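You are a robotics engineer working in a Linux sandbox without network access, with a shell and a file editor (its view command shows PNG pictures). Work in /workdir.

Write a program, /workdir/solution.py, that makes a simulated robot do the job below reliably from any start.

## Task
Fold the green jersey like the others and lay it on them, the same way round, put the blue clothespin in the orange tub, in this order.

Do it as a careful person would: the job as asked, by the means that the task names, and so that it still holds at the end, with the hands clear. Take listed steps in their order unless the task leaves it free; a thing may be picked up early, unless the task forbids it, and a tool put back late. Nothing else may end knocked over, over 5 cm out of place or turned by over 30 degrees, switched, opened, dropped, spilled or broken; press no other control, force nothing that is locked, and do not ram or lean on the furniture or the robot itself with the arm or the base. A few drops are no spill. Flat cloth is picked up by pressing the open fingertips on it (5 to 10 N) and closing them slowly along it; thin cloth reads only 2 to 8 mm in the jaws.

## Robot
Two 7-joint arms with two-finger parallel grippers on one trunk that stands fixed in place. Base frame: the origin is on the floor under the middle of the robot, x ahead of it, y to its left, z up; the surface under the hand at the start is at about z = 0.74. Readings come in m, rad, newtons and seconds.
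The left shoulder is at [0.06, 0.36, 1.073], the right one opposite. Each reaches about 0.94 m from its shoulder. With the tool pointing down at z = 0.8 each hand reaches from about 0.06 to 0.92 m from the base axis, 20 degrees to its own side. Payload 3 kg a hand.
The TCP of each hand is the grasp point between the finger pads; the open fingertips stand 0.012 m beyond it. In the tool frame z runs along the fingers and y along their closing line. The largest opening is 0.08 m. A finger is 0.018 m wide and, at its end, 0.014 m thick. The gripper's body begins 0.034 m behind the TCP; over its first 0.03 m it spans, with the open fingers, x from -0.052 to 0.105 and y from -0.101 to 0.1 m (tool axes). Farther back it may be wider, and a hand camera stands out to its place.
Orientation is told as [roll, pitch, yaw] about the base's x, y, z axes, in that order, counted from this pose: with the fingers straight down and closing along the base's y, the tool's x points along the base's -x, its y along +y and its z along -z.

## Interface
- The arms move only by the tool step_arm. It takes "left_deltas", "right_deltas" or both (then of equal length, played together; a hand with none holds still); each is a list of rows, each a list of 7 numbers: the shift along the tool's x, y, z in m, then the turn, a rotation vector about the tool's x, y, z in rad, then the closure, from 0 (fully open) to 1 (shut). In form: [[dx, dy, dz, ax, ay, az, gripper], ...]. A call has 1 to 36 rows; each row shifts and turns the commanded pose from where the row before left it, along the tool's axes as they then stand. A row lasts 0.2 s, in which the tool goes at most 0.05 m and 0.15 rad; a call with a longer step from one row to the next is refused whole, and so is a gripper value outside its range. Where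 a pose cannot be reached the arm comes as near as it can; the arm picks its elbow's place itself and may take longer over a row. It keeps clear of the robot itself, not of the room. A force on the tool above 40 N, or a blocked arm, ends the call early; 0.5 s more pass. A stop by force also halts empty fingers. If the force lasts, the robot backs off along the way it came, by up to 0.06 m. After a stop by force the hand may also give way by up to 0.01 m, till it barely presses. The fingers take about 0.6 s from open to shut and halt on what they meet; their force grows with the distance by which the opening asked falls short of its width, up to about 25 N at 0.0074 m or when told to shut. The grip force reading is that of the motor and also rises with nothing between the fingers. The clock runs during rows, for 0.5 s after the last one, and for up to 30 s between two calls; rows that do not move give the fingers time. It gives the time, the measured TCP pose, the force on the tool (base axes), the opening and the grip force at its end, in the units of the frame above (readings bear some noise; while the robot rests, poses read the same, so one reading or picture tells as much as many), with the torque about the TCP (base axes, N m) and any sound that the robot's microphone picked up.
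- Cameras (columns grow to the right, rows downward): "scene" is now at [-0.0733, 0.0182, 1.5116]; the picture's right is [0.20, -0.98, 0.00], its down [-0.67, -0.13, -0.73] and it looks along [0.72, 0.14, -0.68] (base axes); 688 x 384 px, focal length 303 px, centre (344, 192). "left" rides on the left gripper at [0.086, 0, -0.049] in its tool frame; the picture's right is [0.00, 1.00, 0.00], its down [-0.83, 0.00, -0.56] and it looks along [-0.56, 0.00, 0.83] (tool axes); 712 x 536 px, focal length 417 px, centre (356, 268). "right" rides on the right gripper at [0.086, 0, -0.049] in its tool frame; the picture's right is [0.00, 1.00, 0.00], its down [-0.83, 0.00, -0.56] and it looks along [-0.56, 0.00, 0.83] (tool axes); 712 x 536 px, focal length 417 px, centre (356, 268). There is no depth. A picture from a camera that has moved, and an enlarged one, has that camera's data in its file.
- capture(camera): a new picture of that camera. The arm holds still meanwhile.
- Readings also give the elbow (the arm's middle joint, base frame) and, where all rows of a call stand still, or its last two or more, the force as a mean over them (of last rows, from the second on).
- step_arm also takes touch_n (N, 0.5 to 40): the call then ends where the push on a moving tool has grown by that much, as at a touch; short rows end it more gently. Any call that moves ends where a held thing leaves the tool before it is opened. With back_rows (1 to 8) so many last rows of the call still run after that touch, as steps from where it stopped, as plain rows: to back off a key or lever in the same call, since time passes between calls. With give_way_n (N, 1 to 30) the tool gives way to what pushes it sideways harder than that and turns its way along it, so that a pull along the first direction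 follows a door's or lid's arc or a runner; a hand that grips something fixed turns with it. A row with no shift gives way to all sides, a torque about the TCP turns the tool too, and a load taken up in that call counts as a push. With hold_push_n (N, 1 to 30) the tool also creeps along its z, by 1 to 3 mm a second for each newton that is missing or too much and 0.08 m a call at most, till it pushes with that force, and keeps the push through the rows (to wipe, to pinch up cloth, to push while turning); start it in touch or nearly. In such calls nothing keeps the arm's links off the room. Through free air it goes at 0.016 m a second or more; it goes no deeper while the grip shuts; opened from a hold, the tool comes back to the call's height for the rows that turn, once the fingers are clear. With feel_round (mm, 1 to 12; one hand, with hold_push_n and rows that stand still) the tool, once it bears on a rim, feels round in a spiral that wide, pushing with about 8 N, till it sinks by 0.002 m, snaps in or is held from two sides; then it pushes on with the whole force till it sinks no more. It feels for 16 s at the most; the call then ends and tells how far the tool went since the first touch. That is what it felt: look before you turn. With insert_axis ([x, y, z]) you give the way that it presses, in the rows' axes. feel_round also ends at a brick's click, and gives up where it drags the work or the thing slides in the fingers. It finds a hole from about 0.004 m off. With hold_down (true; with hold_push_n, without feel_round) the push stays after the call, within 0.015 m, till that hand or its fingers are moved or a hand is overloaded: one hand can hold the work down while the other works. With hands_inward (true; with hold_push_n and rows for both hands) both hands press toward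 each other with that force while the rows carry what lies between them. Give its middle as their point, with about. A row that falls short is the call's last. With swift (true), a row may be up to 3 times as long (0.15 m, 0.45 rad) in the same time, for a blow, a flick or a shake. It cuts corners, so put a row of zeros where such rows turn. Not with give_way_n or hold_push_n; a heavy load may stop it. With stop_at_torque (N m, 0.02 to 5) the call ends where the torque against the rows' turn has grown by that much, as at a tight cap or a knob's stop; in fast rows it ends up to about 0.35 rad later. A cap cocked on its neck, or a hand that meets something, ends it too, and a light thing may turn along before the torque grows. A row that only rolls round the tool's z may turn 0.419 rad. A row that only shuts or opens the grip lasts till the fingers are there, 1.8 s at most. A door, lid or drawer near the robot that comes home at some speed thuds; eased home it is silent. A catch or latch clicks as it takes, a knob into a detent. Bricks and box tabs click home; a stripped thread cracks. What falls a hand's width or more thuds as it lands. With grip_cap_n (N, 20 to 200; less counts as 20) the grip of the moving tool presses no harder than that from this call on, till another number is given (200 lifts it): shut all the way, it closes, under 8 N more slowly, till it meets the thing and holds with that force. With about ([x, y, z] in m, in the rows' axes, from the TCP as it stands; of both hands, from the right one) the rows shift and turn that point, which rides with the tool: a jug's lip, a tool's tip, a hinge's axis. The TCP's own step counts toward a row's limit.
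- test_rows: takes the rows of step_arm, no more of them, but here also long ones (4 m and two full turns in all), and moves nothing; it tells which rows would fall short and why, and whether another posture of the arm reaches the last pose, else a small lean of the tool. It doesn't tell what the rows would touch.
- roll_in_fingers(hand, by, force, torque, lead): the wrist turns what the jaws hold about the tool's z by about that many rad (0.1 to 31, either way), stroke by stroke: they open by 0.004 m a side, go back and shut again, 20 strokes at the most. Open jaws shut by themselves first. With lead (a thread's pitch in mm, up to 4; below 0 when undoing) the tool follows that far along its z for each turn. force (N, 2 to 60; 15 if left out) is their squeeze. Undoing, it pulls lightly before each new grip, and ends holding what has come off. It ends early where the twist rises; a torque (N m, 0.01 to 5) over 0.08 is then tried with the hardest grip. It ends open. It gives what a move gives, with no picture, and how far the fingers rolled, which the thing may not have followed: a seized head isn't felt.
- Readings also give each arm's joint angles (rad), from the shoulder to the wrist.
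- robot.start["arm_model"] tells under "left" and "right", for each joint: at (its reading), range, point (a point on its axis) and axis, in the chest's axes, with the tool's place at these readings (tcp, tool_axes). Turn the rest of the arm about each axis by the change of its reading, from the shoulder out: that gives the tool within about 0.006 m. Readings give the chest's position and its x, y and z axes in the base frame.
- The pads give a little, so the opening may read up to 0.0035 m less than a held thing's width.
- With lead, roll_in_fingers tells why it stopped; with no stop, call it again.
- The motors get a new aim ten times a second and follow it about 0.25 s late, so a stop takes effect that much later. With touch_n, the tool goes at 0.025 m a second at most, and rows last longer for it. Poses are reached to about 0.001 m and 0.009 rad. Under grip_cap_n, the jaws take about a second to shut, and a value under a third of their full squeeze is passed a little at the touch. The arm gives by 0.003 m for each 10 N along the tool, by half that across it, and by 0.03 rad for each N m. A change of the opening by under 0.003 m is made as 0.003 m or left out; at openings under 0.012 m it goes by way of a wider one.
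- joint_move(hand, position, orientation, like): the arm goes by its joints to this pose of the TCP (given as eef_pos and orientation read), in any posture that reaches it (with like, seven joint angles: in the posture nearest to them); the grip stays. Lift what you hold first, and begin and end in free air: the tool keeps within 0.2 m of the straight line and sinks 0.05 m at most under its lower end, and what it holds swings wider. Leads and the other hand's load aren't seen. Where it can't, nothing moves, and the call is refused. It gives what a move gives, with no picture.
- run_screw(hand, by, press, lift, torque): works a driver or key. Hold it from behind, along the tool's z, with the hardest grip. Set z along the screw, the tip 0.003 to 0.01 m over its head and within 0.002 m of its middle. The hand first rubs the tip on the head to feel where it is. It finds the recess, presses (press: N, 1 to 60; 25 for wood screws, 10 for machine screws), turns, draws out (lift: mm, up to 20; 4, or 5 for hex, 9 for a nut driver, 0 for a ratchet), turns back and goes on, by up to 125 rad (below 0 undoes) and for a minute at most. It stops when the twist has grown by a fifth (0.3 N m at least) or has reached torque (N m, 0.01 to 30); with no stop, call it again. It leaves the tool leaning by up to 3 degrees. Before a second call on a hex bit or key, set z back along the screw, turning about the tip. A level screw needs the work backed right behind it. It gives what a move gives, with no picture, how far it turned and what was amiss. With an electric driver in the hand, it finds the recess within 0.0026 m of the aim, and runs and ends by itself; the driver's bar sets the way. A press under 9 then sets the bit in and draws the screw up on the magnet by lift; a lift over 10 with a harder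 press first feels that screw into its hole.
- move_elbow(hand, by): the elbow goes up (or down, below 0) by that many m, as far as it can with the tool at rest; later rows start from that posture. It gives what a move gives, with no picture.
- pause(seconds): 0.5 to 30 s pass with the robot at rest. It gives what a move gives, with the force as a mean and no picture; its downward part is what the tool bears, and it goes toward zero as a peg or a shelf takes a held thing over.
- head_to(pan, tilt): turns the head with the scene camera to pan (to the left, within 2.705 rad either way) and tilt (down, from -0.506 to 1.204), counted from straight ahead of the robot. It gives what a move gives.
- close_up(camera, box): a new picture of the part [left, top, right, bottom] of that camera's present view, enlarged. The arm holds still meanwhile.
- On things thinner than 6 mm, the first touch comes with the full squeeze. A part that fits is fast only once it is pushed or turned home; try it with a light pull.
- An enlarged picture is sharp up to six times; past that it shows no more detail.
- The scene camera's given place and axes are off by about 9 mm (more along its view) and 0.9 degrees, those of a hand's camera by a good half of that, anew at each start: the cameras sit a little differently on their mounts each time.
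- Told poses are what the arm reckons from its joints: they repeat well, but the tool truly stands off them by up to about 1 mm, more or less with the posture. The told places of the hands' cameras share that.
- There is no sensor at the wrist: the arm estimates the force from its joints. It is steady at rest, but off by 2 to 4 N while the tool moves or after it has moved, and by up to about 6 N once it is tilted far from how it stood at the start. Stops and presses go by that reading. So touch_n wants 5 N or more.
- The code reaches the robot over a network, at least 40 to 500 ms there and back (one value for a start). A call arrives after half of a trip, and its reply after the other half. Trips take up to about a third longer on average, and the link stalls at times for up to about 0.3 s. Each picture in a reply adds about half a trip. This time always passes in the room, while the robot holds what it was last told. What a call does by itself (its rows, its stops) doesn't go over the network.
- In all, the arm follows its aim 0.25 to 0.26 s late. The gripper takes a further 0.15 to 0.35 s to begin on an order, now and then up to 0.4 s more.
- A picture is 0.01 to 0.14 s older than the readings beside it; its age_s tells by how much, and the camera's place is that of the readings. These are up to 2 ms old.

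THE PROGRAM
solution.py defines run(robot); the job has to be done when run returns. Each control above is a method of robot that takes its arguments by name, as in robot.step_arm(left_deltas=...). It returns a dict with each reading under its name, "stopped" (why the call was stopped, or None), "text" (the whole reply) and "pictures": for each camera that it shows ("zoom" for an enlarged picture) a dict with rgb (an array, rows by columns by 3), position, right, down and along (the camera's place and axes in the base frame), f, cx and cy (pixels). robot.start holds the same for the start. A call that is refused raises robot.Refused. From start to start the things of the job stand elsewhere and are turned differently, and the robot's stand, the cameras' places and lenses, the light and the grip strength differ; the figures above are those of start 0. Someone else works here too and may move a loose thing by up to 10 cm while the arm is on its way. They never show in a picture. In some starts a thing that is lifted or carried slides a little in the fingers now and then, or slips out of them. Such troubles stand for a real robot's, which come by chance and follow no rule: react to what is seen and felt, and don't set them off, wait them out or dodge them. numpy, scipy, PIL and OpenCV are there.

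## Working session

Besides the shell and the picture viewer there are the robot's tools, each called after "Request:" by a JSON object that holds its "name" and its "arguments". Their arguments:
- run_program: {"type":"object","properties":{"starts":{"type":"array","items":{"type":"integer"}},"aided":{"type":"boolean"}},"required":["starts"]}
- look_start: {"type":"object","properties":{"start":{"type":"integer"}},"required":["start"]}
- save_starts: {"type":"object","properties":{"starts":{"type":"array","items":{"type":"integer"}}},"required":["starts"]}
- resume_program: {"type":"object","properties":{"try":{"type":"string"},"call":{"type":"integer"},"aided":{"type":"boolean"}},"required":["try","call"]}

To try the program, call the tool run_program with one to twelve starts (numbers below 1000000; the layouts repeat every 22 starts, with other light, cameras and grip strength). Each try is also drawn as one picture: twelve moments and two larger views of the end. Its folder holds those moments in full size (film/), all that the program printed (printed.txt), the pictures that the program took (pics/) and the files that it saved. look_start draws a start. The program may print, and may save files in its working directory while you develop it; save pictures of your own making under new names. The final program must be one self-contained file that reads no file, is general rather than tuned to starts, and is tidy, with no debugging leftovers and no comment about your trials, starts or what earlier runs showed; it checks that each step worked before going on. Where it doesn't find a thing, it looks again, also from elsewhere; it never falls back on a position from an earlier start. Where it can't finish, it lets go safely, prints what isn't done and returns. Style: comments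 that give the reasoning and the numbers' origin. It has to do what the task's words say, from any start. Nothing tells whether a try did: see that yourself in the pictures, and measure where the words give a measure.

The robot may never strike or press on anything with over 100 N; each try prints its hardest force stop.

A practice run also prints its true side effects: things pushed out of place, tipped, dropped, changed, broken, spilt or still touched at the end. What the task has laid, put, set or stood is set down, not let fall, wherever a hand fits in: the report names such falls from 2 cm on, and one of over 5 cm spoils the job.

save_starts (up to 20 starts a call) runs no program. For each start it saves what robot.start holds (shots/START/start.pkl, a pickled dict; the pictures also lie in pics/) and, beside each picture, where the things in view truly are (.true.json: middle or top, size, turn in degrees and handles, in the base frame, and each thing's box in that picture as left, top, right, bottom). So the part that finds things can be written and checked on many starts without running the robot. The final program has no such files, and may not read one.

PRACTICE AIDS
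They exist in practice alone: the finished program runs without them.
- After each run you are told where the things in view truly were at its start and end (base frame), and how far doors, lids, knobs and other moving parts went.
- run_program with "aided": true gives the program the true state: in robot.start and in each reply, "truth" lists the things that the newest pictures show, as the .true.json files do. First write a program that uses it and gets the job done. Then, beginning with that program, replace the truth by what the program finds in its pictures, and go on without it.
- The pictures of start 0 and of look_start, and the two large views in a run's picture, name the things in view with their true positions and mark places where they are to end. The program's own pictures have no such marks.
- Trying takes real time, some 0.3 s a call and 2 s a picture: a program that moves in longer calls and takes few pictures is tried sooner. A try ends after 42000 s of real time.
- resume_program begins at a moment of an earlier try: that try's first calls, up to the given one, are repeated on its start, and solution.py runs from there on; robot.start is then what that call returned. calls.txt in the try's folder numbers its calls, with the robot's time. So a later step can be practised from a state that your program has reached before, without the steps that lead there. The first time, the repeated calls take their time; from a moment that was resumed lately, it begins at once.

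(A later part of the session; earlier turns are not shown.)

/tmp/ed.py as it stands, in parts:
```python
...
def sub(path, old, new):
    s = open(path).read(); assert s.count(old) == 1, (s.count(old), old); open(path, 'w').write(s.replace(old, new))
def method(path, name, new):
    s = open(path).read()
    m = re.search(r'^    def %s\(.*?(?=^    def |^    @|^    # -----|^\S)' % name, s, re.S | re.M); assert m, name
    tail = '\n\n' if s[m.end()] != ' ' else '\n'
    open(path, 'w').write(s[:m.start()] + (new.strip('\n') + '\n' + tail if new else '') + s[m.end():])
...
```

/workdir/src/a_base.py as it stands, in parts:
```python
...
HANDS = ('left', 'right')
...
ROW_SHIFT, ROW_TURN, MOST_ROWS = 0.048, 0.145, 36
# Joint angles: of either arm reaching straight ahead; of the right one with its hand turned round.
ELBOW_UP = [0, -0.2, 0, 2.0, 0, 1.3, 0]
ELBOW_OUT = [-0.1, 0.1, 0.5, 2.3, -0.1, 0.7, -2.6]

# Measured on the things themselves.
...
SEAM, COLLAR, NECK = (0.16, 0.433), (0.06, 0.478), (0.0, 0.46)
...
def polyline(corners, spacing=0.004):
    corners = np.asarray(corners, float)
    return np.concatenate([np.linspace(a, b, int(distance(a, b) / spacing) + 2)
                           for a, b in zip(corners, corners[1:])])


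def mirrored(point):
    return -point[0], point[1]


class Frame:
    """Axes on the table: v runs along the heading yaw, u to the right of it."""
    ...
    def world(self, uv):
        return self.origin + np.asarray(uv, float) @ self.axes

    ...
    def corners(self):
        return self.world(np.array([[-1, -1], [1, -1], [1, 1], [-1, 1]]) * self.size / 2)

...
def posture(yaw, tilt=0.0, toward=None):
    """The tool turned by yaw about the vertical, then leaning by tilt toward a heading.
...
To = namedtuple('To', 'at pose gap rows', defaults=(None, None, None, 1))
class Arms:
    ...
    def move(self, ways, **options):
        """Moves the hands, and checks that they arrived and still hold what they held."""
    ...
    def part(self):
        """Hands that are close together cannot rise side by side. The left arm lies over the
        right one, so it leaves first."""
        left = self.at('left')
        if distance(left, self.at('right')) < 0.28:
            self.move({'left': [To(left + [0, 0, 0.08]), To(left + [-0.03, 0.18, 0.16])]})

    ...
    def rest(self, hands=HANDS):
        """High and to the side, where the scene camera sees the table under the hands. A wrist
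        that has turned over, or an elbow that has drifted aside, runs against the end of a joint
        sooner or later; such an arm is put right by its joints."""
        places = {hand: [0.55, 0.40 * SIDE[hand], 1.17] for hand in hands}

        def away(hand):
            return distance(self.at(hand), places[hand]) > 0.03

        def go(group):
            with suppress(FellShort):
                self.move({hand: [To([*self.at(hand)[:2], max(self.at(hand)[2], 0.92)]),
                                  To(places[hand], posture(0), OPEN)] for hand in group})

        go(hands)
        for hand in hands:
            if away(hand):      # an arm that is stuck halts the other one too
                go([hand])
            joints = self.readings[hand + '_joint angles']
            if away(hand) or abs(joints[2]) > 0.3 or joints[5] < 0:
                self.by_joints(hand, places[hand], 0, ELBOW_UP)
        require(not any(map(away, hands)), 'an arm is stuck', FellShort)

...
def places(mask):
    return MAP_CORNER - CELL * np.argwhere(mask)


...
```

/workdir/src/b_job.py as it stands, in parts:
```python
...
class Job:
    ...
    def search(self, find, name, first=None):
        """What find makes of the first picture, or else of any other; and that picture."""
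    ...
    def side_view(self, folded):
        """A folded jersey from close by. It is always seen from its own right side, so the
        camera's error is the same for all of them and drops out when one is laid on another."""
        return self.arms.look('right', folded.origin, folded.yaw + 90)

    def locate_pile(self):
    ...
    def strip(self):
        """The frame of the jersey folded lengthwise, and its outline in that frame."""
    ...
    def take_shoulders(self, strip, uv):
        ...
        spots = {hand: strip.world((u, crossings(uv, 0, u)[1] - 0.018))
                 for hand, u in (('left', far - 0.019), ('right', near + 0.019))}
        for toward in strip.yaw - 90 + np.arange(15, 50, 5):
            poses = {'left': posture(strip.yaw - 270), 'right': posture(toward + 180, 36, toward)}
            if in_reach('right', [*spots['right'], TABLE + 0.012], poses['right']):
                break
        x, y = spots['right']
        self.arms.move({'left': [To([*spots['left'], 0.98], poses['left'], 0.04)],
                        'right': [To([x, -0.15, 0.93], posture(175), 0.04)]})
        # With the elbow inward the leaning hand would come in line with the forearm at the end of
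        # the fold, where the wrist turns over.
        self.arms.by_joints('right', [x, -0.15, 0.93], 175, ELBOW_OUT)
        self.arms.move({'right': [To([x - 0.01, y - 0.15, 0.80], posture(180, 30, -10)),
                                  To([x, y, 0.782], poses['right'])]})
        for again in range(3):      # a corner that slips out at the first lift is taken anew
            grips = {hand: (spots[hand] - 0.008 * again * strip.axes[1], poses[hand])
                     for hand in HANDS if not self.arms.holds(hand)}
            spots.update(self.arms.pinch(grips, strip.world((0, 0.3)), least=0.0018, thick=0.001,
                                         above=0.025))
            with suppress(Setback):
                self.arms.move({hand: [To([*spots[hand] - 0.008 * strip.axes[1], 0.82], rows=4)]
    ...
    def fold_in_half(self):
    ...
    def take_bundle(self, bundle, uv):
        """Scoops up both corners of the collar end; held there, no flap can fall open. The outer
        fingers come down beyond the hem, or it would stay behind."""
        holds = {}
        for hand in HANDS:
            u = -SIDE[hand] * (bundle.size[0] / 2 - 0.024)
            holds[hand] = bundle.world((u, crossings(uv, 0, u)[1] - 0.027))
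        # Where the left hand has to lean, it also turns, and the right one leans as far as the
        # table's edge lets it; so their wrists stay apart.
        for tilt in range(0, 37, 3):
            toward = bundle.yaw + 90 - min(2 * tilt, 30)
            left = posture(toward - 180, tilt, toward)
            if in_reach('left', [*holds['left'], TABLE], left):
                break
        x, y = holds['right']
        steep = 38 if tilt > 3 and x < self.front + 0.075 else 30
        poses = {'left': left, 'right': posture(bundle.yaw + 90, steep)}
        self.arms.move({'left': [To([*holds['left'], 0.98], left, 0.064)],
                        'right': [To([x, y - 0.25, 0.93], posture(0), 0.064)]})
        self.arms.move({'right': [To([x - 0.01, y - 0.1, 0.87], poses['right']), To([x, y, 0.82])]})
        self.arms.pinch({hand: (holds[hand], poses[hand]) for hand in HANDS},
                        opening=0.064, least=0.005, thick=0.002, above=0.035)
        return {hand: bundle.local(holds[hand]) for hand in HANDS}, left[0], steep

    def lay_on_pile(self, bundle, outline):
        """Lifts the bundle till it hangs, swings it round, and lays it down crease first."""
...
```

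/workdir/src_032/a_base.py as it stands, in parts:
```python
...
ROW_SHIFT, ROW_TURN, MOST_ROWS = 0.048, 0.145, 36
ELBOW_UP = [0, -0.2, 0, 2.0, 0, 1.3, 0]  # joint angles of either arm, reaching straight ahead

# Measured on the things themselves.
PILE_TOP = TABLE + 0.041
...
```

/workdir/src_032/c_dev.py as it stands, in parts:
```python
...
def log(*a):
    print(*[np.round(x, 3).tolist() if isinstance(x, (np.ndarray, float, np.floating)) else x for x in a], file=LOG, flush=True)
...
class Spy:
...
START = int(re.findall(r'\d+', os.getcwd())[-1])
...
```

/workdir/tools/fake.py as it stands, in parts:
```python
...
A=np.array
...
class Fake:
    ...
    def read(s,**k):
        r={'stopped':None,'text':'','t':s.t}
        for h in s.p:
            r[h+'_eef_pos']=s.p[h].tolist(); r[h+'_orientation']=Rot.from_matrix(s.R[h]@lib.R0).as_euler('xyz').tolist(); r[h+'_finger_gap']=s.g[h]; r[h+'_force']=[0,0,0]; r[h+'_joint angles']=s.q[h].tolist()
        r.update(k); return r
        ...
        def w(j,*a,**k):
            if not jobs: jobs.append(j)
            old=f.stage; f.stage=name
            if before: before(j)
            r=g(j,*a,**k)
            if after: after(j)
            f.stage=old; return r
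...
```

```bash
cd /workdir; python3 - <<'E'
exec(open('/workdir/tools/ed.py').read())
sub(A, '''# Joint angles: of either arm reaching straight ahead; of the right one with its hand turned round.
ELBOW_UP = [0, -0.2, 0, 2.0, 0, 1.3, 0]
ELBOW_OUT = [-0.1, 0.1, 0.5, 2.3, -0.1, 0.7, -2.6]
''', '''ELBOW_UP = [0, -0.2, 0, 2.0, 0, 1.3, 0]  # joint angles of either arm, reaching straight ahead
ELBOW_OUT = 0.5                         # rad of the third joint that bring the right elbow outward
''')
sub(A, "self.by_joints(hand, places[hand], 0, ELBOW_UP)", "self.by_joints(hand, places[hand], [0, 0, 0], ELBOW_UP)")
method(A, 'by_joints', '''
    def by_joints(self, hand, at, orientation, like):
        with suppress(self.robot.Refused):
            self.readings = self.robot.joint_move(hand=hand, position=np.array(at).tolist(),
                                                  orientation=orientation, like=like)

    def elbow_out(self):
        """Readies the right arm to lean its hand far forward. With the elbow inward, that hand
        would come in line with the forearm, where the wrist turns over and jams. While the upper
        arm stands upright, the first and third joints can be turned against each other."""
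        joints = list(self.readings['right_joint angles'])
        joints[0], joints[2] = joints[0] + joints[2] - ELBOW_OUT, ELBOW_OUT
        self.by_joints('right', self.at('right'), self.readings['right_orientation'], joints)
''')
sub(B, '''        # With the elbow inward the leaning hand would come in line with the forearm at the end of
        # the fold, where the wrist turns over.
        self.arms.by_joints('right', [x, -0.15, 0.93], 175, ELBOW_OUT)
''', '''        self.arms.elbow_out()
''')
sub(B, '''                        'right': [To([x, y - 0.25, 0.93], posture(0), 0.064)]})
''', '''                        'right': [To([x, y - 0.25, 0.93], posture(0), 0.064)]})
        self.arms.elbow_out()
''')
E
cat > src/p_wrist.py <<'E'

UP = [0.004]
def run(robot):
    global ELBOW_OUT
    spy = Spy(robot); J = Job(spy); A = J.arms
    rows, at = A.rows, A.at
    def lifted(ways):
        A.at = at; A.aim = {}
        r, now = rows({h: [w if w.at is None else w._replace(at=np.add(w.at, [0, 0, UP[0]])) for w in W] for h, W in ways.items()})
        A.at = low
        for g in now.values(): g[2] -= UP[0]
        return r, now
    low = lambda h: at(h) - [0, 0, UP[0]]
    A.rows, A.at = lifted, low
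    A.holds = lambda h: A.asked[h] == 0
    A.gap = lambda h: max(0.006, A.readings[h + '_finger_gap'])
    jm = spy.joint_move
    def joint_move(**k):
        r = jm(**dict(k, position=list(np.add(k['position'], [0, 0, UP[0]])))); log('JOINTS', k['hand'], np.round(r[k['hand'] + '_joint angles'], 2).tolist()); return r
    spy.joint_move = joint_move
    front, hem, width, wander, yaw = CASES[(START - 13) // 22 % 12]
    log('CASE', front, hem, width, wander, yaw)
    J.front, J.hem, J.width, J.attempt = front, hem, width, 1
    A.rest(); A.picture = lambda *a: None
    st = Frame((front + 0.012 + 0.103, hem), 90); w = width / 2
    O = polyline([[w, 0], [w, .46], COLLAR, NECK, mirrored(COLLAR), [-w, .46], [-w, 0], [w, 0]], 0.002)
    J.cloth = lambda *a: (st.world(O), None)
    J.hem_under_hands = lambda s, e: (wander, e - 0.005)
    J.locate_pile = lambda: J.side_view(J.pile)
    A.press = lambda h, f: A.at(h)[2]
    b = J.fold_in_half(); b = Frame(b.origin, b.yaw + yaw, np.array([width + 0.005, 0.235]))
    J.side_view(b)
    for q3 in (0.5, 0.25, -0.15):
        ELBOW_OUT = q3
        log('RESULT q3', q3)
        try:
            J.pile = Frame((front + 0.10, min(-0.25, b.corners()[:, 1].min() - 0.19)), 25 + yaw, np.array([0.205, 0.23]))
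            J.locate_pile()
            J.lay_on_pile(b, polyline([*b.corners(), b.corners()[0]], 0.002))
        except Setback:
            log('RESULT FAILED')
            with suppress(Setback): A.move({h: [To(gap=0.04)] for h in HANDS}); A.part()
        with suppress(Setback):
            A.rest()
    if START == 13: raise RuntimeError('dry run only')
CASES = [(0.51, -0.24, 0.2, 0, 0), (0.51, -0.30, 0.19, -0.015, -4), (0.51, -0.32, 0.206, 0.03, 4), (0.51, -0.12, 0.19, 0.02, 0), (0.56, -0.32, 0.19, 0.03, -5), (0.56, -0.24, 0.2, 0.0, 0), (0.56, -0.32, 0.21, 0.015, 5)]
E
./make.sh; python3 tools/fake.py 0 14 | grep -v parked | cut -c1-200 | head; ./make.sh c_dev.py p_wrist.py
```

```text
1670 /workdir/solution.py
== 0 t 323 hem -0.098 front 0.509 ends [-0.59  0.69] pile [ 0.794 -0.264] 21 tub off 0.005 pin [-0.011 -0.002]
== 14 t 318 hem -0.240 front 0.558 ends [-0.84  0.43] pile [ 0.791 -0.615] -12 tub off 0.000 pin [-0.011  0.002]
1781 /workdir/solution.py
```

Request:
{"name": "run_program", "arguments": {"starts": [13,35,57,79,101,123,145], "aided": true}}

```text
start 13: the program crashed; ended at 206 s after 59 calls; force stops 0; side effects: none; picture: runs/035_start13/film.png
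truly, at the start (base frame, m): green soccer jersey middle [0.737, -0.436, 0.766], its own corners (two of the hem, then the upper outer ends) [[0.693, -0.476, 0.746], [0.702, -0.424, 0.742], [0.757, -0.464, 0.741], [0.686, -0.299, 0.747]], the middle of its top edge [0.761, -0.386, 0.742], 20% lying open; blue clothespin middle [0.722, -0.023, 0.748], turned -95.0 degrees; pin tub top [0.66, -0.169, 0.744], turned -82.0 degrees; orange tub middle [0.66, -0.169, 0.76], turned -82.0 degrees; yellow clothespin middle [0.683, -0.165, 0.752], turned -86.0 degrees
truly, at the end (base frame, m): green soccer jersey middle [0.737, -0.436, 0.766], its own corners (two of the hem, then the upper outer ends) [[0.693, -0.476, 0.746], [0.702, -0.424, 0.742], [0.757, -0.464, 0.741], [0.686, -0.299, 0.747]], the middle of its top edge [0.761, -0.386, 0.742], 20% lying open; blue clothespin middle [0.729, -0.05, 0.748], turned -93.0 degrees; pin tub top [0.646, -0.211, 0.744], turned -94.0 degrees
Traceback (most recent call last):
  File "solution.py", line 1780, in run
    if START == 13: raise RuntimeError('dry run only')
                    ^^^^^^^^^^^^^^^^^^^^^^^^^^^^^^^^^^
RuntimeError: dry run only

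start 35: the program ran to its end; ended at 197 s after 58 calls; force stops 0; side effects: none; picture: runs/035_start35/film.png
truly, at the start (base frame, m): green soccer jersey middle [0.737, -0.436, 0.766], its own corners (two of the hem, then the upper outer ends) [[0.693, -0.476, 0.746], [0.702, -0.424, 0.742], [0.757, -0.464, 0.741], [0.686, -0.299, 0.747]], the middle of its top edge [0.761, -0.386, 0.742], 20% lying open; blue clothespin middle [0.722, -0.023, 0.748], turned -95.0 degrees; pin tub top [0.66, -0.169, 0.744], turned -82.0 degrees; orange tub middle [0.66, -0.169, 0.76], turned -82.0 degrees; yellow clothespin middle [0.683, -0.165, 0.752], turned -86.0 degrees
truly, at the end (base frame, m): green soccer jersey middle [0.737, -0.436, 0.766], its own corners (two of the hem, then the upper outer ends) [[0.693, -0.476, 0.746], [0.702, -0.424, 0.742], [0.757, -0.464, 0.741], [0.686, -0.299, 0.747]], the middle of its top edge [0.761, -0.386, 0.742], 20% lying open; blue clothespin middle [0.722, -0.023, 0.748], turned -95.0 degrees; pin tub top [0.648, -0.212, 0.744], turned -93.0 degrees

start 57: the program ran to its end; ended at 195 s after 56 calls; force stops 0; side effects: none; picture: runs/035_start57/film.png
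truly, at the start (base frame, m): green soccer jersey middle [0.737, -0.436, 0.766], its own corners (two of the hem, then the upper outer ends) [[0.693, -0.476, 0.746], [0.702, -0.424, 0.742], [0.757, -0.464, 0.741], [0.686, -0.299, 0.747]], the middle of its top edge [0.761, -0.386, 0.742], 20% lying open; blue clothespin middle [0.722, -0.023, 0.748], turned -95.0 degrees; pin tub top [0.66, -0.169, 0.744], turned -82.0 degrees
truly, at the end (base frame, m): green soccer jersey middle [0.737, -0.436, 0.766], its own corners (two of the hem, then the upper outer ends) [[0.693, -0.476, 0.746], [0.702, -0.424, 0.742], [0.757, -0.464, 0.741], [0.686, -0.299, 0.747]], the middle of its top edge [0.761, -0.386, 0.742], 20% lying open; blue clothespin middle [0.722, -0.023, 0.748], turned -95.0 degrees; pin tub top [0.66, -0.169, 0.744], turned -82.0 degrees

start 79: the program ran to its end; ended at 183 s after 59 calls; force stops 0; side effects: none; picture: runs/035_start79/film.png
truly, at the start (base frame, m): green soccer jersey middle [0.737, -0.436, 0.766], its own corners (two of the hem, then the upper outer ends) [[0.693, -0.476, 0.746], [0.702, -0.424, 0.742], [0.757, -0.464, 0.741], [0.686, -0.299, 0.747]], the middle of its top edge [0.761, -0.386, 0.742], 20% lying open; blue clothespin middle [0.722, -0.023, 0.748], turned -95.0 degrees; pin tub top [0.66, -0.169, 0.744], turned -82.0 degrees; orange tub middle [0.66, -0.169, 0.76], turned -82.0 degrees; yellow clothespin middle [0.683, -0.165, 0.752], turned -86.0 degrees
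truly, at the end (base frame, m): green soccer jersey middle [0.737, -0.436, 0.766], its own corners (two of the hem, then the upper outer ends) [[0.693, -0.476, 0.746], [0.702, -0.424, 0.742], [0.757, -0.464, 0.741], [0.686, -0.299, 0.747]], the middle of its top edge [0.761, -0.386, 0.742], 20% lying open; blue clothespin middle [0.724, -0.028, 0.748], turned -86.0 degrees; pin tub top [0.66, -0.169, 0.744], turned -82.0 degrees

start 101: the program ran to its end; ended at 183 s after 56 calls; force stops 1, the hardest at 40 N; side effects: none; picture: runs/035_start101/film.png
truly, at the start (base frame, m): green soccer jersey middle [0.737, -0.436, 0.766], its own corners (two of the hem, then the upper outer ends) [[0.693, -0.476, 0.746], [0.702, -0.424, 0.742], [0.757, -0.464, 0.741], [0.686, -0.299, 0.747]], the middle of its top edge [0.761, -0.386, 0.742], 20% lying open; blue clothespin middle [0.722, -0.023, 0.748], turned -95.0 degrees; pin tub top [0.66, -0.169, 0.744], turned -82.0 degrees; orange tub middle [0.66, -0.169, 0.76], turned -82.0 degrees; yellow clothespin middle [0.683, -0.165, 0.752], turned -86.0 degrees
truly, at the end (base frame, m): green soccer jersey middle [0.737, -0.436, 0.766], its own corners (two of the hem, then the upper outer ends) [[0.693, -0.476, 0.746], [0.702, -0.424, 0.742], [0.757, -0.464, 0.741], [0.686, -0.299, 0.747]], the middle of its top edge [0.761, -0.386, 0.742], 20% lying open; blue clothespin middle [0.722, -0.023, 0.748], turned -95.0 degrees; pin tub top [0.656, -0.177, 0.744], turned -76.0 degrees

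start 123: the program ran to its end; ended at 188 s after 56 calls; force stops 0; side effects: none; picture: runs/035_start123/film.png
truly, at the start (base frame, m): green soccer jersey middle [0.737, -0.436, 0.766], its own corners (two of the hem, then the upper outer ends) [[0.693, -0.476, 0.746], [0.702, -0.424, 0.742], [0.757, -0.464, 0.741], [0.686, -0.299, 0.747]], the middle of its top edge [0.761, -0.386, 0.742], 20% lying open; blue clothespin middle [0.722, -0.023, 0.748], turned -95.0 degrees; pin tub top [0.66, -0.169, 0.744], turned -82.0 degrees
truly, at the end (base frame, m): green soccer jersey middle [0.737, -0.436, 0.766], its own corners (two of the hem, then the upper outer ends) [[0.693, -0.476, 0.746], [0.702, -0.424, 0.742], [0.757, -0.464, 0.741], [0.686, -0.299, 0.747]], the middle of its top edge [0.761, -0.386, 0.742], 20% lying open; blue clothespin middle [0.722, -0.023, 0.748], turned -95.0 degrees; pin tub top [0.66, -0.169, 0.744], turned -82.0 degrees

start 145: the program ran to its end; ended at 177 s after 55 calls; force stops 1, the hardest at 40 N; side effects: none; picture: runs/035_start145/film.png
truly, at the start (base frame, m): green soccer jersey middle [0.737, -0.436, 0.766], its own corners (two of the hem, then the upper outer ends) [[0.693, -0.476, 0.746], [0.702, -0.424, 0.742], [0.757, -0.464, 0.741], [0.686, -0.299, 0.747]], the middle of its top edge [0.761, -0.386, 0.742], 20% lying open; blue clothespin middle [0.722, -0.023, 0.748], turned -95.0 degrees; pin tub top [0.66, -0.169, 0.744], turned -82.0 degrees; orange tub middle [0.66, -0.169, 0.76], turned -82.0 degrees; yellow clothespin middle [0.683, -0.165, 0.752], turned -86.0 degrees
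truly, at the end (base frame, m): green soccer jersey middle [0.737, -0.436, 0.766], its own corners (two of the hem, then the upper outer ends) [[0.693, -0.476, 0.746], [0.702, -0.424, 0.742], [0.757, -0.464, 0.741], [0.686, -0.299, 0.747]], the middle of its top edge [0.761, -0.386, 0.742], 20% lying open; blue clothespin middle [0.722, -0.023, 0.748], turned -95.0 degrees; pin tub top [0.66, -0.169, 0.744], turned -82.0 degrees
```

```bash
cd /workdir; for s in 13 35 57 79 101 123 145; do python3 - runs/035_start$s/log.txt <<'E'
import sys,re,ast
out=''
for l in open(sys.argv[1]):
    if l.startswith(('CASE','RESULT')): out+='\n'+l.strip()+': '
    elif l.startswith('JOINTS'): q=ast.literal_eval(l[l.index('['):]); out+=' J%s(%.2f)'%(l[7],q[2])
    elif l.startswith('SETBACK'): out+=' **'+l[8:].strip()+'**'
    elif l.startswith('#'):
        m=re.search(r'r n(\d+) .*?q(\[[^]]*\])',l)
        if '!!' in l: out+=' <<'+l.split()[1]+l[l.index('!!'):].strip()[:190].replace('out of reach, approached as far as the arm can','')+'>>'
        if m and ('/through' in l or 'take_bundle/pinch' in l and m.group(1)=='3'): q=ast.literal_eval(m.group(2)); out+=' (%.1f %.1f %.1f)'%(q[2],q[4],q[5])
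print(out)
E
done
```

```text
CASE 0.51 -0.24 0.2 0 0:  Jr(0.43) (0.1 -1.3 0.6) (-0.0 -1.7 0.4)
RESULT q3 0.5:  Jr(0.35) (0.6 -1.9 0.6) (1.5 -0.7 0.2) (1.7 -0.7 1.5) (1.3 -0.9 1.3) Jl(-0.05) Jr(-0.04)
RESULT q3 0.25:  Jr(-0.07) (-0.8 -0.9 -0.3) (-0.2 0.0 0.1) (-0.7 0.5 1.3) (-0.5 0.9 1.3) Jr(-0.05)
RESULT q3 -0.15:  Jr(-0.07) (-0.8 -0.9 -0.3) (-0.3 -0.0 0.1) (-0.8 0.5 1.3) (-0.6 0.9 1.3) Jr(-0.05)

CASE 0.51 -0.3 0.19 -0.015 -4:  Jr(0.44) (0.1 -1.3 0.6) (-0.0 -1.8 0.4)
RESULT q3 0.5:  Jr(-0.02) (-0.9 -1.2 -0.2) (-0.5 -0.3 0.2) (-1.6 -0.1 1.2) (-2.2 -0.4 1.0) Jr(-0.05)
RESULT q3 0.25:  Jr(-0.04) (-0.8 -1.2 -0.2) (-0.5 -0.3 0.2) (-1.6 -0.1 1.2) (-2.2 -0.4 1.0) Jr(-0.05)
RESULT q3 -0.15:  Jr(-0.04) (-0.8 -1.2 -0.2) (-0.5 -0.3 0.1) (-1.6 -0.1 1.2) (-2.2 -0.4 1.0) Jr(-0.05)

CASE 0.51 -0.32 0.206 0.03 4:  Jr(0.42) (0.1 -1.3 0.6) (-0.0 -1.7 0.4)
RESULT q3 0.5:  Jr(0.45) (0.8 -2.2 0.7) (1.4 -1.4 0.4) (1.7 -0.8 1.6) (1.3 -0.9 1.4) Jr(-0.03)
RESULT q3 0.25:  Jr(0.14) (-0.9 -0.6 -0.5) (0.6 0.2 0.0) (0.5 0.3 1.3) (0.5 0.1 1.1)
RESULT q3 -0.15:  Jr(-0.11) (-0.7 -0.2 -0.4) (0.5 0.3 0.0) (0.4 0.3 1.3) (0.3 0.2 1.1)

CASE 0.51 -0.12 0.19 0.02 0:  Jr(0.47) (0.1 -1.2 0.7) (-0.0 -1.4 0.4) Jl(-0.09)
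RESULT q3 0.5:  Jr(0.35) (-0.2 -1.3 0.2) (0.3 -0.4 0.2) (0.3 0.4 1.3) (0.3 0.3 1.0)
RESULT q3 0.25:  Jr(0.21) (-0.4 -1.1 0.0) (0.2 -0.3 0.2) (0.1 0.4 1.2) (0.1 0.4 1.0) Jr(-0.05)
RESULT q3 -0.15:  Jr(-0.04) (-0.6 -0.8 -0.0) (0.0 -0.2 0.2) (-0.1 0.5 1.2) (0.0 0.5 1.1) Jl(-0.04) Jr(-0.04)

CASE 0.56 -0.32 0.19 0.03 -5:  Jr(0.46) (0.1 -1.2 0.3) (-0.1 -1.4 0.4) Jl(-0.04)
RESULT q3 0.5:  Jr(0.34) (-0.6 -1.2 0.0) (0.0 -0.5 0.1) (1.2 0.1 1.2) (0.8 -0.2 1.1) Jl(-0.03)
RESULT q3 0.25:  Jr(0.20) (-0.7 -0.8 -0.1) <<lay_on_pile/through!! stopped in row 1 (left hand): the force on the tool passed its limit at 40 N (the readings are from after the stop); the commanded pose is now the measured one ['stops so far: 1, the hard>> (-0.7 -0.8 -0.1) **a move was stopped: stopped in row 1 (left hand): the force on the tool passed its limit at 40 N (the readings are from after the stop); the commanded pose is now the measured one**
RESULT FAILED:  <<_run_module_as_main/_run_code!! None ['stops so far: 1, the hardest at 40 N']>> <<_run_code/part!! None ['stops so far: 1, the hardest at 40 N']>> <<rest/go!! None ['stops so far: 1, the hardest at 40 N']>> Jr(-0.05)
RESULT q3 -0.15:  <<look/travel!! None ['stops so far: 1, the hardest at 40 N']>> <<lay_on_pile/take_bundle!! None ['stops so far: 1, the hardest at 40 N']>> Jr(-0.12) <<lay_on_pile/take_bundle!! None ['stops so far: 1, the hardest at 40 N']>> <<take_bundle/pinch!! None ['stops so far: 1, the hardest at 40 N']>> <<take_bundle/pinch!! None ['stops so far: 1, the hardest at 40 N']>> (-0.7 -0.4 -0.1) <<lay_on_pile/through!! None ['stops so far: 1, the hardest at 40 N']>> (-0.2 -0.3 0.1) <<lay_on_pile/through!! None ['stops so far: 1, the hardest at 40 N']>> (0.6 0.4 1.2) <<lay_on_pile/through!! None ['stops so far: 1, the hardest at 40 N']>>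 (0.5 0.1 1.1) <<lay_on_pile/release!! None ['stops so far: 1, the hardest at 40 N']>> <<rest/go!! None ['stops so far: 1, the hardest at 40 N']>> Jl(-0.05) <<lay_on_pile/wipe!! None ['stops so far: 1, the hardest at 40 N']>> <<rest/go!! None ['stops so far: 1, the hardest at 40 N']>>

CASE 0.56 -0.24 0.2 0.0 0:  Jr(0.46) (0.1 -1.2 0.7) (-0.1 -1.5 0.4)
RESULT q3 0.5:  Jr(0.34) (0.7 -2.1 0.8) (1.2 -1.3 0.4) (1.7 -0.8 1.5) (1.3 -0.8 1.3) Jr(-0.03)
RESULT q3 0.25:  Jr(0.16) (-0.9 -0.9 -0.2) (0.1 -0.3 0.1) (0.8 0.3 1.2) (0.6 -0.0 1.1)
RESULT q3 -0.15:  Jr(-0.06) (-0.8 -0.5 -0.2) (0.0 -0.2 0.1) (0.6 0.3 1.2) (0.5 0.1 1.1)

CASE 0.56 -0.32 0.21 0.015 5:  Jr(0.48) (0.1 -1.2 0.3) (-0.1 -1.5 0.4) Jl(-0.03)
RESULT q3 0.5:  Jr(0.43) (0.5 -2.0 0.5) (1.0 -1.0 0.2) (1.6 -0.7 1.5) (1.3 -0.8 1.4) Jr(-0.04)
RESULT q3 0.25:  Jr(0.17) (-0.8 -0.7 -0.3) (0.4 -0.3 0.1) (1.4 -0.3 1.3) (1.0 -0.5 1.3) Jl(-0.06) Jr(-0.04)
RESULT q3 -0.15:  Jr(-0.11) <<take_bundle/pinch!! stopped in row 8 (right hand): the force on the tool passed its limit at 40 N (the readings are from after the stop); the commanded pose is now the measured one ['stops so far: 1, the har>> **a move was stopped: stopped in row 8 (right hand): the force on the tool passed its limit at 40 N (the readings are from after the stop); the commanded pose is now the measured one**
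RESULT FAILED:  <<_run_module_as_main/_run_code!! None ['stops so far: 1, the hardest at 40 N']>> <<_run_code/part!! None ['stops so far: 1, the hardest at 40 N']>> <<rest/go!! None ['stops so far: 1, the hardest at 40 N']>> Jr(-0.05)
```

```bash
cd /workdir; grep -B3 -A1 "SETBACK" runs/035_start145/log.txt | cut -c1-300; grep "take_bundle/pinch" runs/035_start145/log.txt | cut -c1-260; echo; grep -B3 "SETBACK" runs/035_start101/log.txt | cut -c1-300; echo; grep "take_bundle\|lay_on_pile/through\|JOINTS" runs/035_start35/log.txt | head -9 | sed 's/| l.*| r/| r/; s/F\[[^]]*\]//' | cut -c1-200; echo;  grep "take_bundle\|lay_on_pile/" runs/026_start387/log.txt | head -9 | sed 's/| l.*| r/| r/; s/F\[[^]]*\]//' | cut -c1-260
```

```text
JOINTS right [0.25, 0.22, -0.11, 2.17, 0.03, 0.76, 0.12]
#50 lay_on_pile/take_bundle   real 5 t 161.5 | r n8 [0.6149, -0.0338, 0.8237] F[-0.2, -0.6, -0.1] gap 0.064 q[1.2, 0.8, -0.7, 2.2, -0.2, -0.2, 0.9]
#51 take_bundle/pinch   real 4 t 164.0 | l n8 [0.7813, -0.0194, 0.7578] F[0.9, -0.8, 1.1] gap 0.065 q[0.3, 1.2, 0.3, 1.0, -0.4, 0.7, -2.9] | r n8 [0.6155, -0.0333, 0.7606] F[0.3, -2.6, -0.1] gap 0.064 q[1.2, 0.9, -0.6, 2.1, -0.2, -0.3, 1.0] !! stopped in row 8 (right hand): the force on the tool pas
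SETBACK a move was stopped: stopped in row 8 (right hand): the force on the tool passed its limit at 40 N (the readings are from after the stop); the commanded pose is now the measured one
RESULT FAILED
#22 take_bundle/pinch   real 8 t 64.2 | l n8 [0.7805, -0.0195, 0.7589] F[-0.8, 0.2, 1.8] gap 0.064 q[0.3, 1.2, 0.3, 1.0, -0.4, 0.7, -2.9] | r n8 [0.615, -0.0321, 0.7602] F[1.4, -2.5, 2.0] gap 0.064 q[0.0, 0.8, 0.5, 1.9, -2.0, 0.5, 2.1]
#23 take_bundle/pinch   real 8 t 66.9 | l n3 [0.7806, -0.0193, 0.7589] F[-0.7, 0.2, 1.4] gap 0.0 q[0.3, 1.2, 0.3, 1.0, -0.4, 0.7, -2.9] | r n3 [0.6146, -0.0321, 0.7597] F[2.0, -2.7, 1.3] gap 0.0 q[0.0, 0.8, 0.5, 1.9, -2.0, 0.5, 2.1]
#36 take_bundle/pinch   real 7 t 116.5 | l n8 [0.7809, -0.0188, 0.7586] F[0.9, -0.4, 0.9] gap 0.0637 q[0.4, 1.2, 0.2, 1.0, -0.2, 0.6, -3.0] | r n8 [0.6147, -0.0337, 0.7604] F[0.0, -1.0, 2.4] gap 0.064 q[1.2, 1.0, -0.8, 2.0, -0.7, -0.3, 1.5]
#37 take_bundle/pinch   real 6 t 118.6 | l n3 [0.7809, -0.0185, 0.7587] F[1.2, -0.2, 1.0] gap 0.0 q[0.4, 1.2, 0.2, 1.0, -0.2, 0.6, -3.0] | r n3 [0.6157, -0.0341, 0.7602] F[-0.4, -0.9, 0.0] gap 0.0 q[1.2, 1.0, -0.8, 2.0, -0.7, -0.3, 1.5]
#51 take_bundle/pinch   real 4 t 164.0 | l n8 [0.7813, -0.0194, 0.7578] F[0.9, -0.8, 1.1] gap 0.065 q[0.3, 1.2, 0.3, 1.0, -0.4, 0.7, -2.9] | r n8 [0.6155, -0.0333, 0.7606] F[0.3, -2.6, -0.1] gap 0.064 q[1.2, 0.9, -0.6, 2.1, -0.2, -0.3, 1.0] !! stopped in row 8

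#36 take_bundle/pinch   real 7 t 116.5 | l n8 [0.7705, -0.033, 0.7581] F[1.6, 1.5, 0.6] gap 0.065 q[0.3, 1.2, 0.3, 1.0, -0.4, 0.7, -3.0] | r n8 [0.6233, -0.0192, 0.7605] F[-0.3, -0.3, 1.4] gap 0.0641 q[1.2, 0.9, -0.7, 2.0, -0.8, -0.1, 1.7]
#37 take_bundle/pinch   real 7 t 118.9 | l n3 [0.7702, -0.0329, 0.7581] F[0.8, 1.0, 1.1] gap 0.0 q[0.3, 1.2, 0.3, 1.0, -0.4, 0.7, -3.0] | r n3 [0.6225, -0.019, 0.7605] F[-0.9, -0.4, 1.7] gap 0.0 q[1.2, 0.9, -0.7, 2.0, -0.8, -0.1, 1.7]
#38 lay_on_pile/through   real 6 t 120.9 | l n12 [0.764, -0.0382, 0.7544] F[-1.3, 0.0, 1.6] gap 0.0052 q[0.3, 1.3, 0.4, 1.0, -0.5, 0.8, -2.9] | r n12 [0.6232, -0.0193, 0.7604] F[-1.0, -1.0, -0.8] gap 0.0 q[1.2, 0.9, -0.7, 2.0, -0.8, -0.1, 1.7] !! stopped in row 1 (left hand): the force on the tool p
SETBACK a move was stopped: stopped in row 1 (left hand): the force on the tool passed its limit at 40 N (the readings are from after the stop); the commanded pose is now the measured one

JOINTS right [-0.03, 0.16, 0.44, 2.26, -0.1, 0.73, -2.58]
#18 lay_on_pile/take_bundle   real 17 t 56.8 | r n23 [0.5304, -0.3207, 0.9334]  gap 0.064 q[0.1, -0.0, -0.0, 2.5, 0.0, 0.7, 0.1]
JOINTS right [0.1, -0.0, -0.02, 2.47, 0.0, 0.68, 0.08]
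#20 lay_on_pile/take_bundle   real 9 t 61.9 | r n7 [0.5306, -0.0714, 0.8248]  gap 0.064 q[0.8, 0.4, -0.3, 2.3, -1.4, 0.2, 2.0]
#21 take_bundle/pinch   real 10 t 65.2 | r n9 [0.53, -0.0707, 0.7584]  gap 0.064 q[1.3, 0.8, -0.9, 2.2, -1.2, -0.2, 2.1]
#22 take_bundle/pinch   real 5 t 67.1 | r n3 [0.5298, -0.0704, 0.7586]  gap 0.0 q[1.3, 0.8, -0.9, 2.2, -1.2, -0.2, 2.1]
#23 lay_on_pile/through   real 10 t 70.2 | r n12 [0.5375, -0.0766, 1.0022]  gap 0.0 q[1.0, -0.0, -0.5, 2.5, -0.3, 0.2, 0.3]
#24 lay_on_pile/through   real 11 t 74.2 | r n16 [0.5306, -0.4069, 1.0053]  gap 0.0 q[1.4, -0.6, -1.6, 2.2, -0.1, 1.2, -1.9]
#25 lay_on_pile/through   real 39 t 78.5 | r n18 [0.7027, -0.3418, 0.8149]  gap 0.0 q[2.3, -1.1, -2.2, 1.6, -0.4, 1.0, -1.8]

#165 lay_on_pile/take_bundle   real 13 t 324.9 | r n23 [0.5278, -0.3168, 0.9302]  gap 0.0638 q[0.4, -0.0, -0.3, 2.5, -0.0, 0.7, 0.1] !! None ['stops so far: 1, the hardest at 40 N']
#166 lay_on_pile/take_bundle   real 5 t 327.1 | r n7 [0.5273, -0.0674, 0.8205]  gap 0.0638 q[1.3, 0.6, -0.8, 2.3, -0.9, -0.0, 1.7] !! None ['stops so far: 1, the hardest at 40 N']
#167 take_bundle/pinch   real 37 t 329.3 | r n8 [0.5272, -0.0658, 0.7605]  gap 0.0635 q[1.3, 0.8, -0.8, 2.3, -0.8, -0.3, 1.7] !! None ['stops so far: 1, the hardest at 40 N']
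#168 take_bundle/pinch   real 231 t 332.8 | r n3 [0.5274, -0.0646, 0.7611]  gap 0.008 q[1.3, 0.8, -0.8, 2.3, -0.8, -0.2, 1.7] !! None ['stops so far: 1, the hardest at 40 N']
#169 lay_on_pile/through   real 150 t 335.9 | r n12 [0.5393, -0.0757, 0.9963]  gap 0.0072 q[1.0, -0.0, -0.4, 2.5, -0.2, 0.1, 0.3] !! None ['stops so far: 1, the hardest at 40 N']
#170 lay_on_pile/through   real 186 t 339.6 | r n16 [0.5478, -0.4065, 0.9989]  gap 0.0068 q[1.6, -0.4, -1.8, 2.1, 0.0, 1.2, -2.1] !! None ['stops so far: 1, the hardest at 40 N']
#171 lay_on_pile/through   real 201 t 343.9 | r n18 [0.7118, -0.3342, 0.8111]  gap 0.0068 q[2.4, -1.0, -2.3, 1.6, -0.3, 1.1, -1.9] !! None ['stops so far: 1, the hardest at 40 N']
#172 lay_on_pile/release   real 77 t 346.1 | r n5 [0.7578, -0.314, 0.8716]  gap 0.0399 q[2.5, -1.1, -2.2, 1.3, -0.3, 1.2, -1.9] !! None ['stops so far: 1, the hardest at 40 N']
#173 lay_on_pile/rest   real 7 t 349.8 | l n16 [0.5504, 0.4006, 1.1702]  gap 0.0798 q[0.1, -0.2, -0.2, 2.1, -0.0, 1.3, -0.1] !! None ['stops so far: 1, the hardest at 40 N']
```

```bash
cd /workdir; python3 - <<'E'
exec(open('/workdir/tools/ed.py').read())
sub(A, "ELBOW_OUT = 0.5                         # rad of the third joint that bring the right elbow outward\n",
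       "ELBOW_OUT, ELBOW_IN = 0.5, -0.5         # angles of the right arm's third joint, in rad\n")
method(A, 'elbow_out', '''
    def set_elbow(self, third):
        """Readies the right arm to lean its hand far forward, nearly in line with the forearm.
        With the elbow midway between out and in, the wrist would turn over there and jam. While
        the upper arm stands upright, its first and third joints can turn against each other."""
        joints = list(self.readings['right_joint angles'])
        joints[0], joints[2] = joints[0] + joints[2] - third, third
        self.by_joints('right', self.at('right'), self.readings['right_orientation'], joints)
''')
sub(B, '''posture(175), 0.04)]})
        self.arms.elbow_out()''', '''posture(175), 0.04)]})
        self.arms.set_elbow(ELBOW_OUT)''')
sub(B, '''0.064)]})
        self.arms.elbow_out()''', '''0.064)]})
        self.arms.set_elbow(ELBOW_IN)''')
E
./make.sh; python3 tools/fake.py 0 14 20 13 16 | grep -v parked | cut -c1-200 | head; for m in leave drag_pile fold_near_side; do FAIL=$m python3 tools/fake.py 2 | grep -v parked | cut -c1-160 | head -4; done; awk 'length>100' solution.py | wc -l; python3 -m pyflakes solution.py 2>&1 | head; rm -rf src_036; mkdir src_036; cp src/a_base.py src/b_job.py solution.py src_036/; md5sum solution.py; diff src_032/solution.py solution.py 2>/dev/null | grep -c '^[<>]'
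```

```text
1670 /workdir/solution.py
== 0 t 323 hem -0.098 front 0.509 ends [-0.59  0.69] pile [ 0.794 -0.264] 21 tub off 0.005 pin [-0.011 -0.002]
== 14 t 318 hem -0.240 front 0.558 ends [-0.84  0.43] pile [ 0.791 -0.615] -12 tub off 0.000 pin [-0.011  0.002]
== 20 t 342 hem -0.327 front 0.558 ends [-0.94  0.33] pile [ 0.794 -0.706] -19 tub off 0.001 pin [-0.011 -0.003]
== 13 t 373 hem -0.340 front 0.509 ends [-1.09  0.18] pile [ 0.848 -0.757] -36 tub off 0.005 pin [-0.011  0.002]
== 16 t 322 hem -0.240 front 0.510 ends [-0.79  0.49] pile [ 0.741 -0.549] -3 tub off 0.000 pin [-0.011  0.002]
Attempt 1 at the fold: forced.
== 2 t 390 hem -0.240 front 0.509 ends [-0.79  0.49] pile [ 0.777 -0.421] -26 tub off 0.000 pin [-0.011 -0.002]
Attempt 1 at the fold: forced.
== 2 t 539 hem -0.240 front 0.509 ends [-0.79  0.49] pile [ 0.778 -0.421] -26 tub off 0.000 pin [-0.011 -0.002]
Attempt 1 at the fold: forced.
== 2 t 356 hem -0.240 front 0.509 ends [-0.79  0.49] pile [ 0.777 -0.421] -26 tub off 0.000 pin [-0.011 -0.002]
0
python3.13: No module named pyflakes
d580ebe4e27700852b4f365aff2a7598  solution.py
0
```

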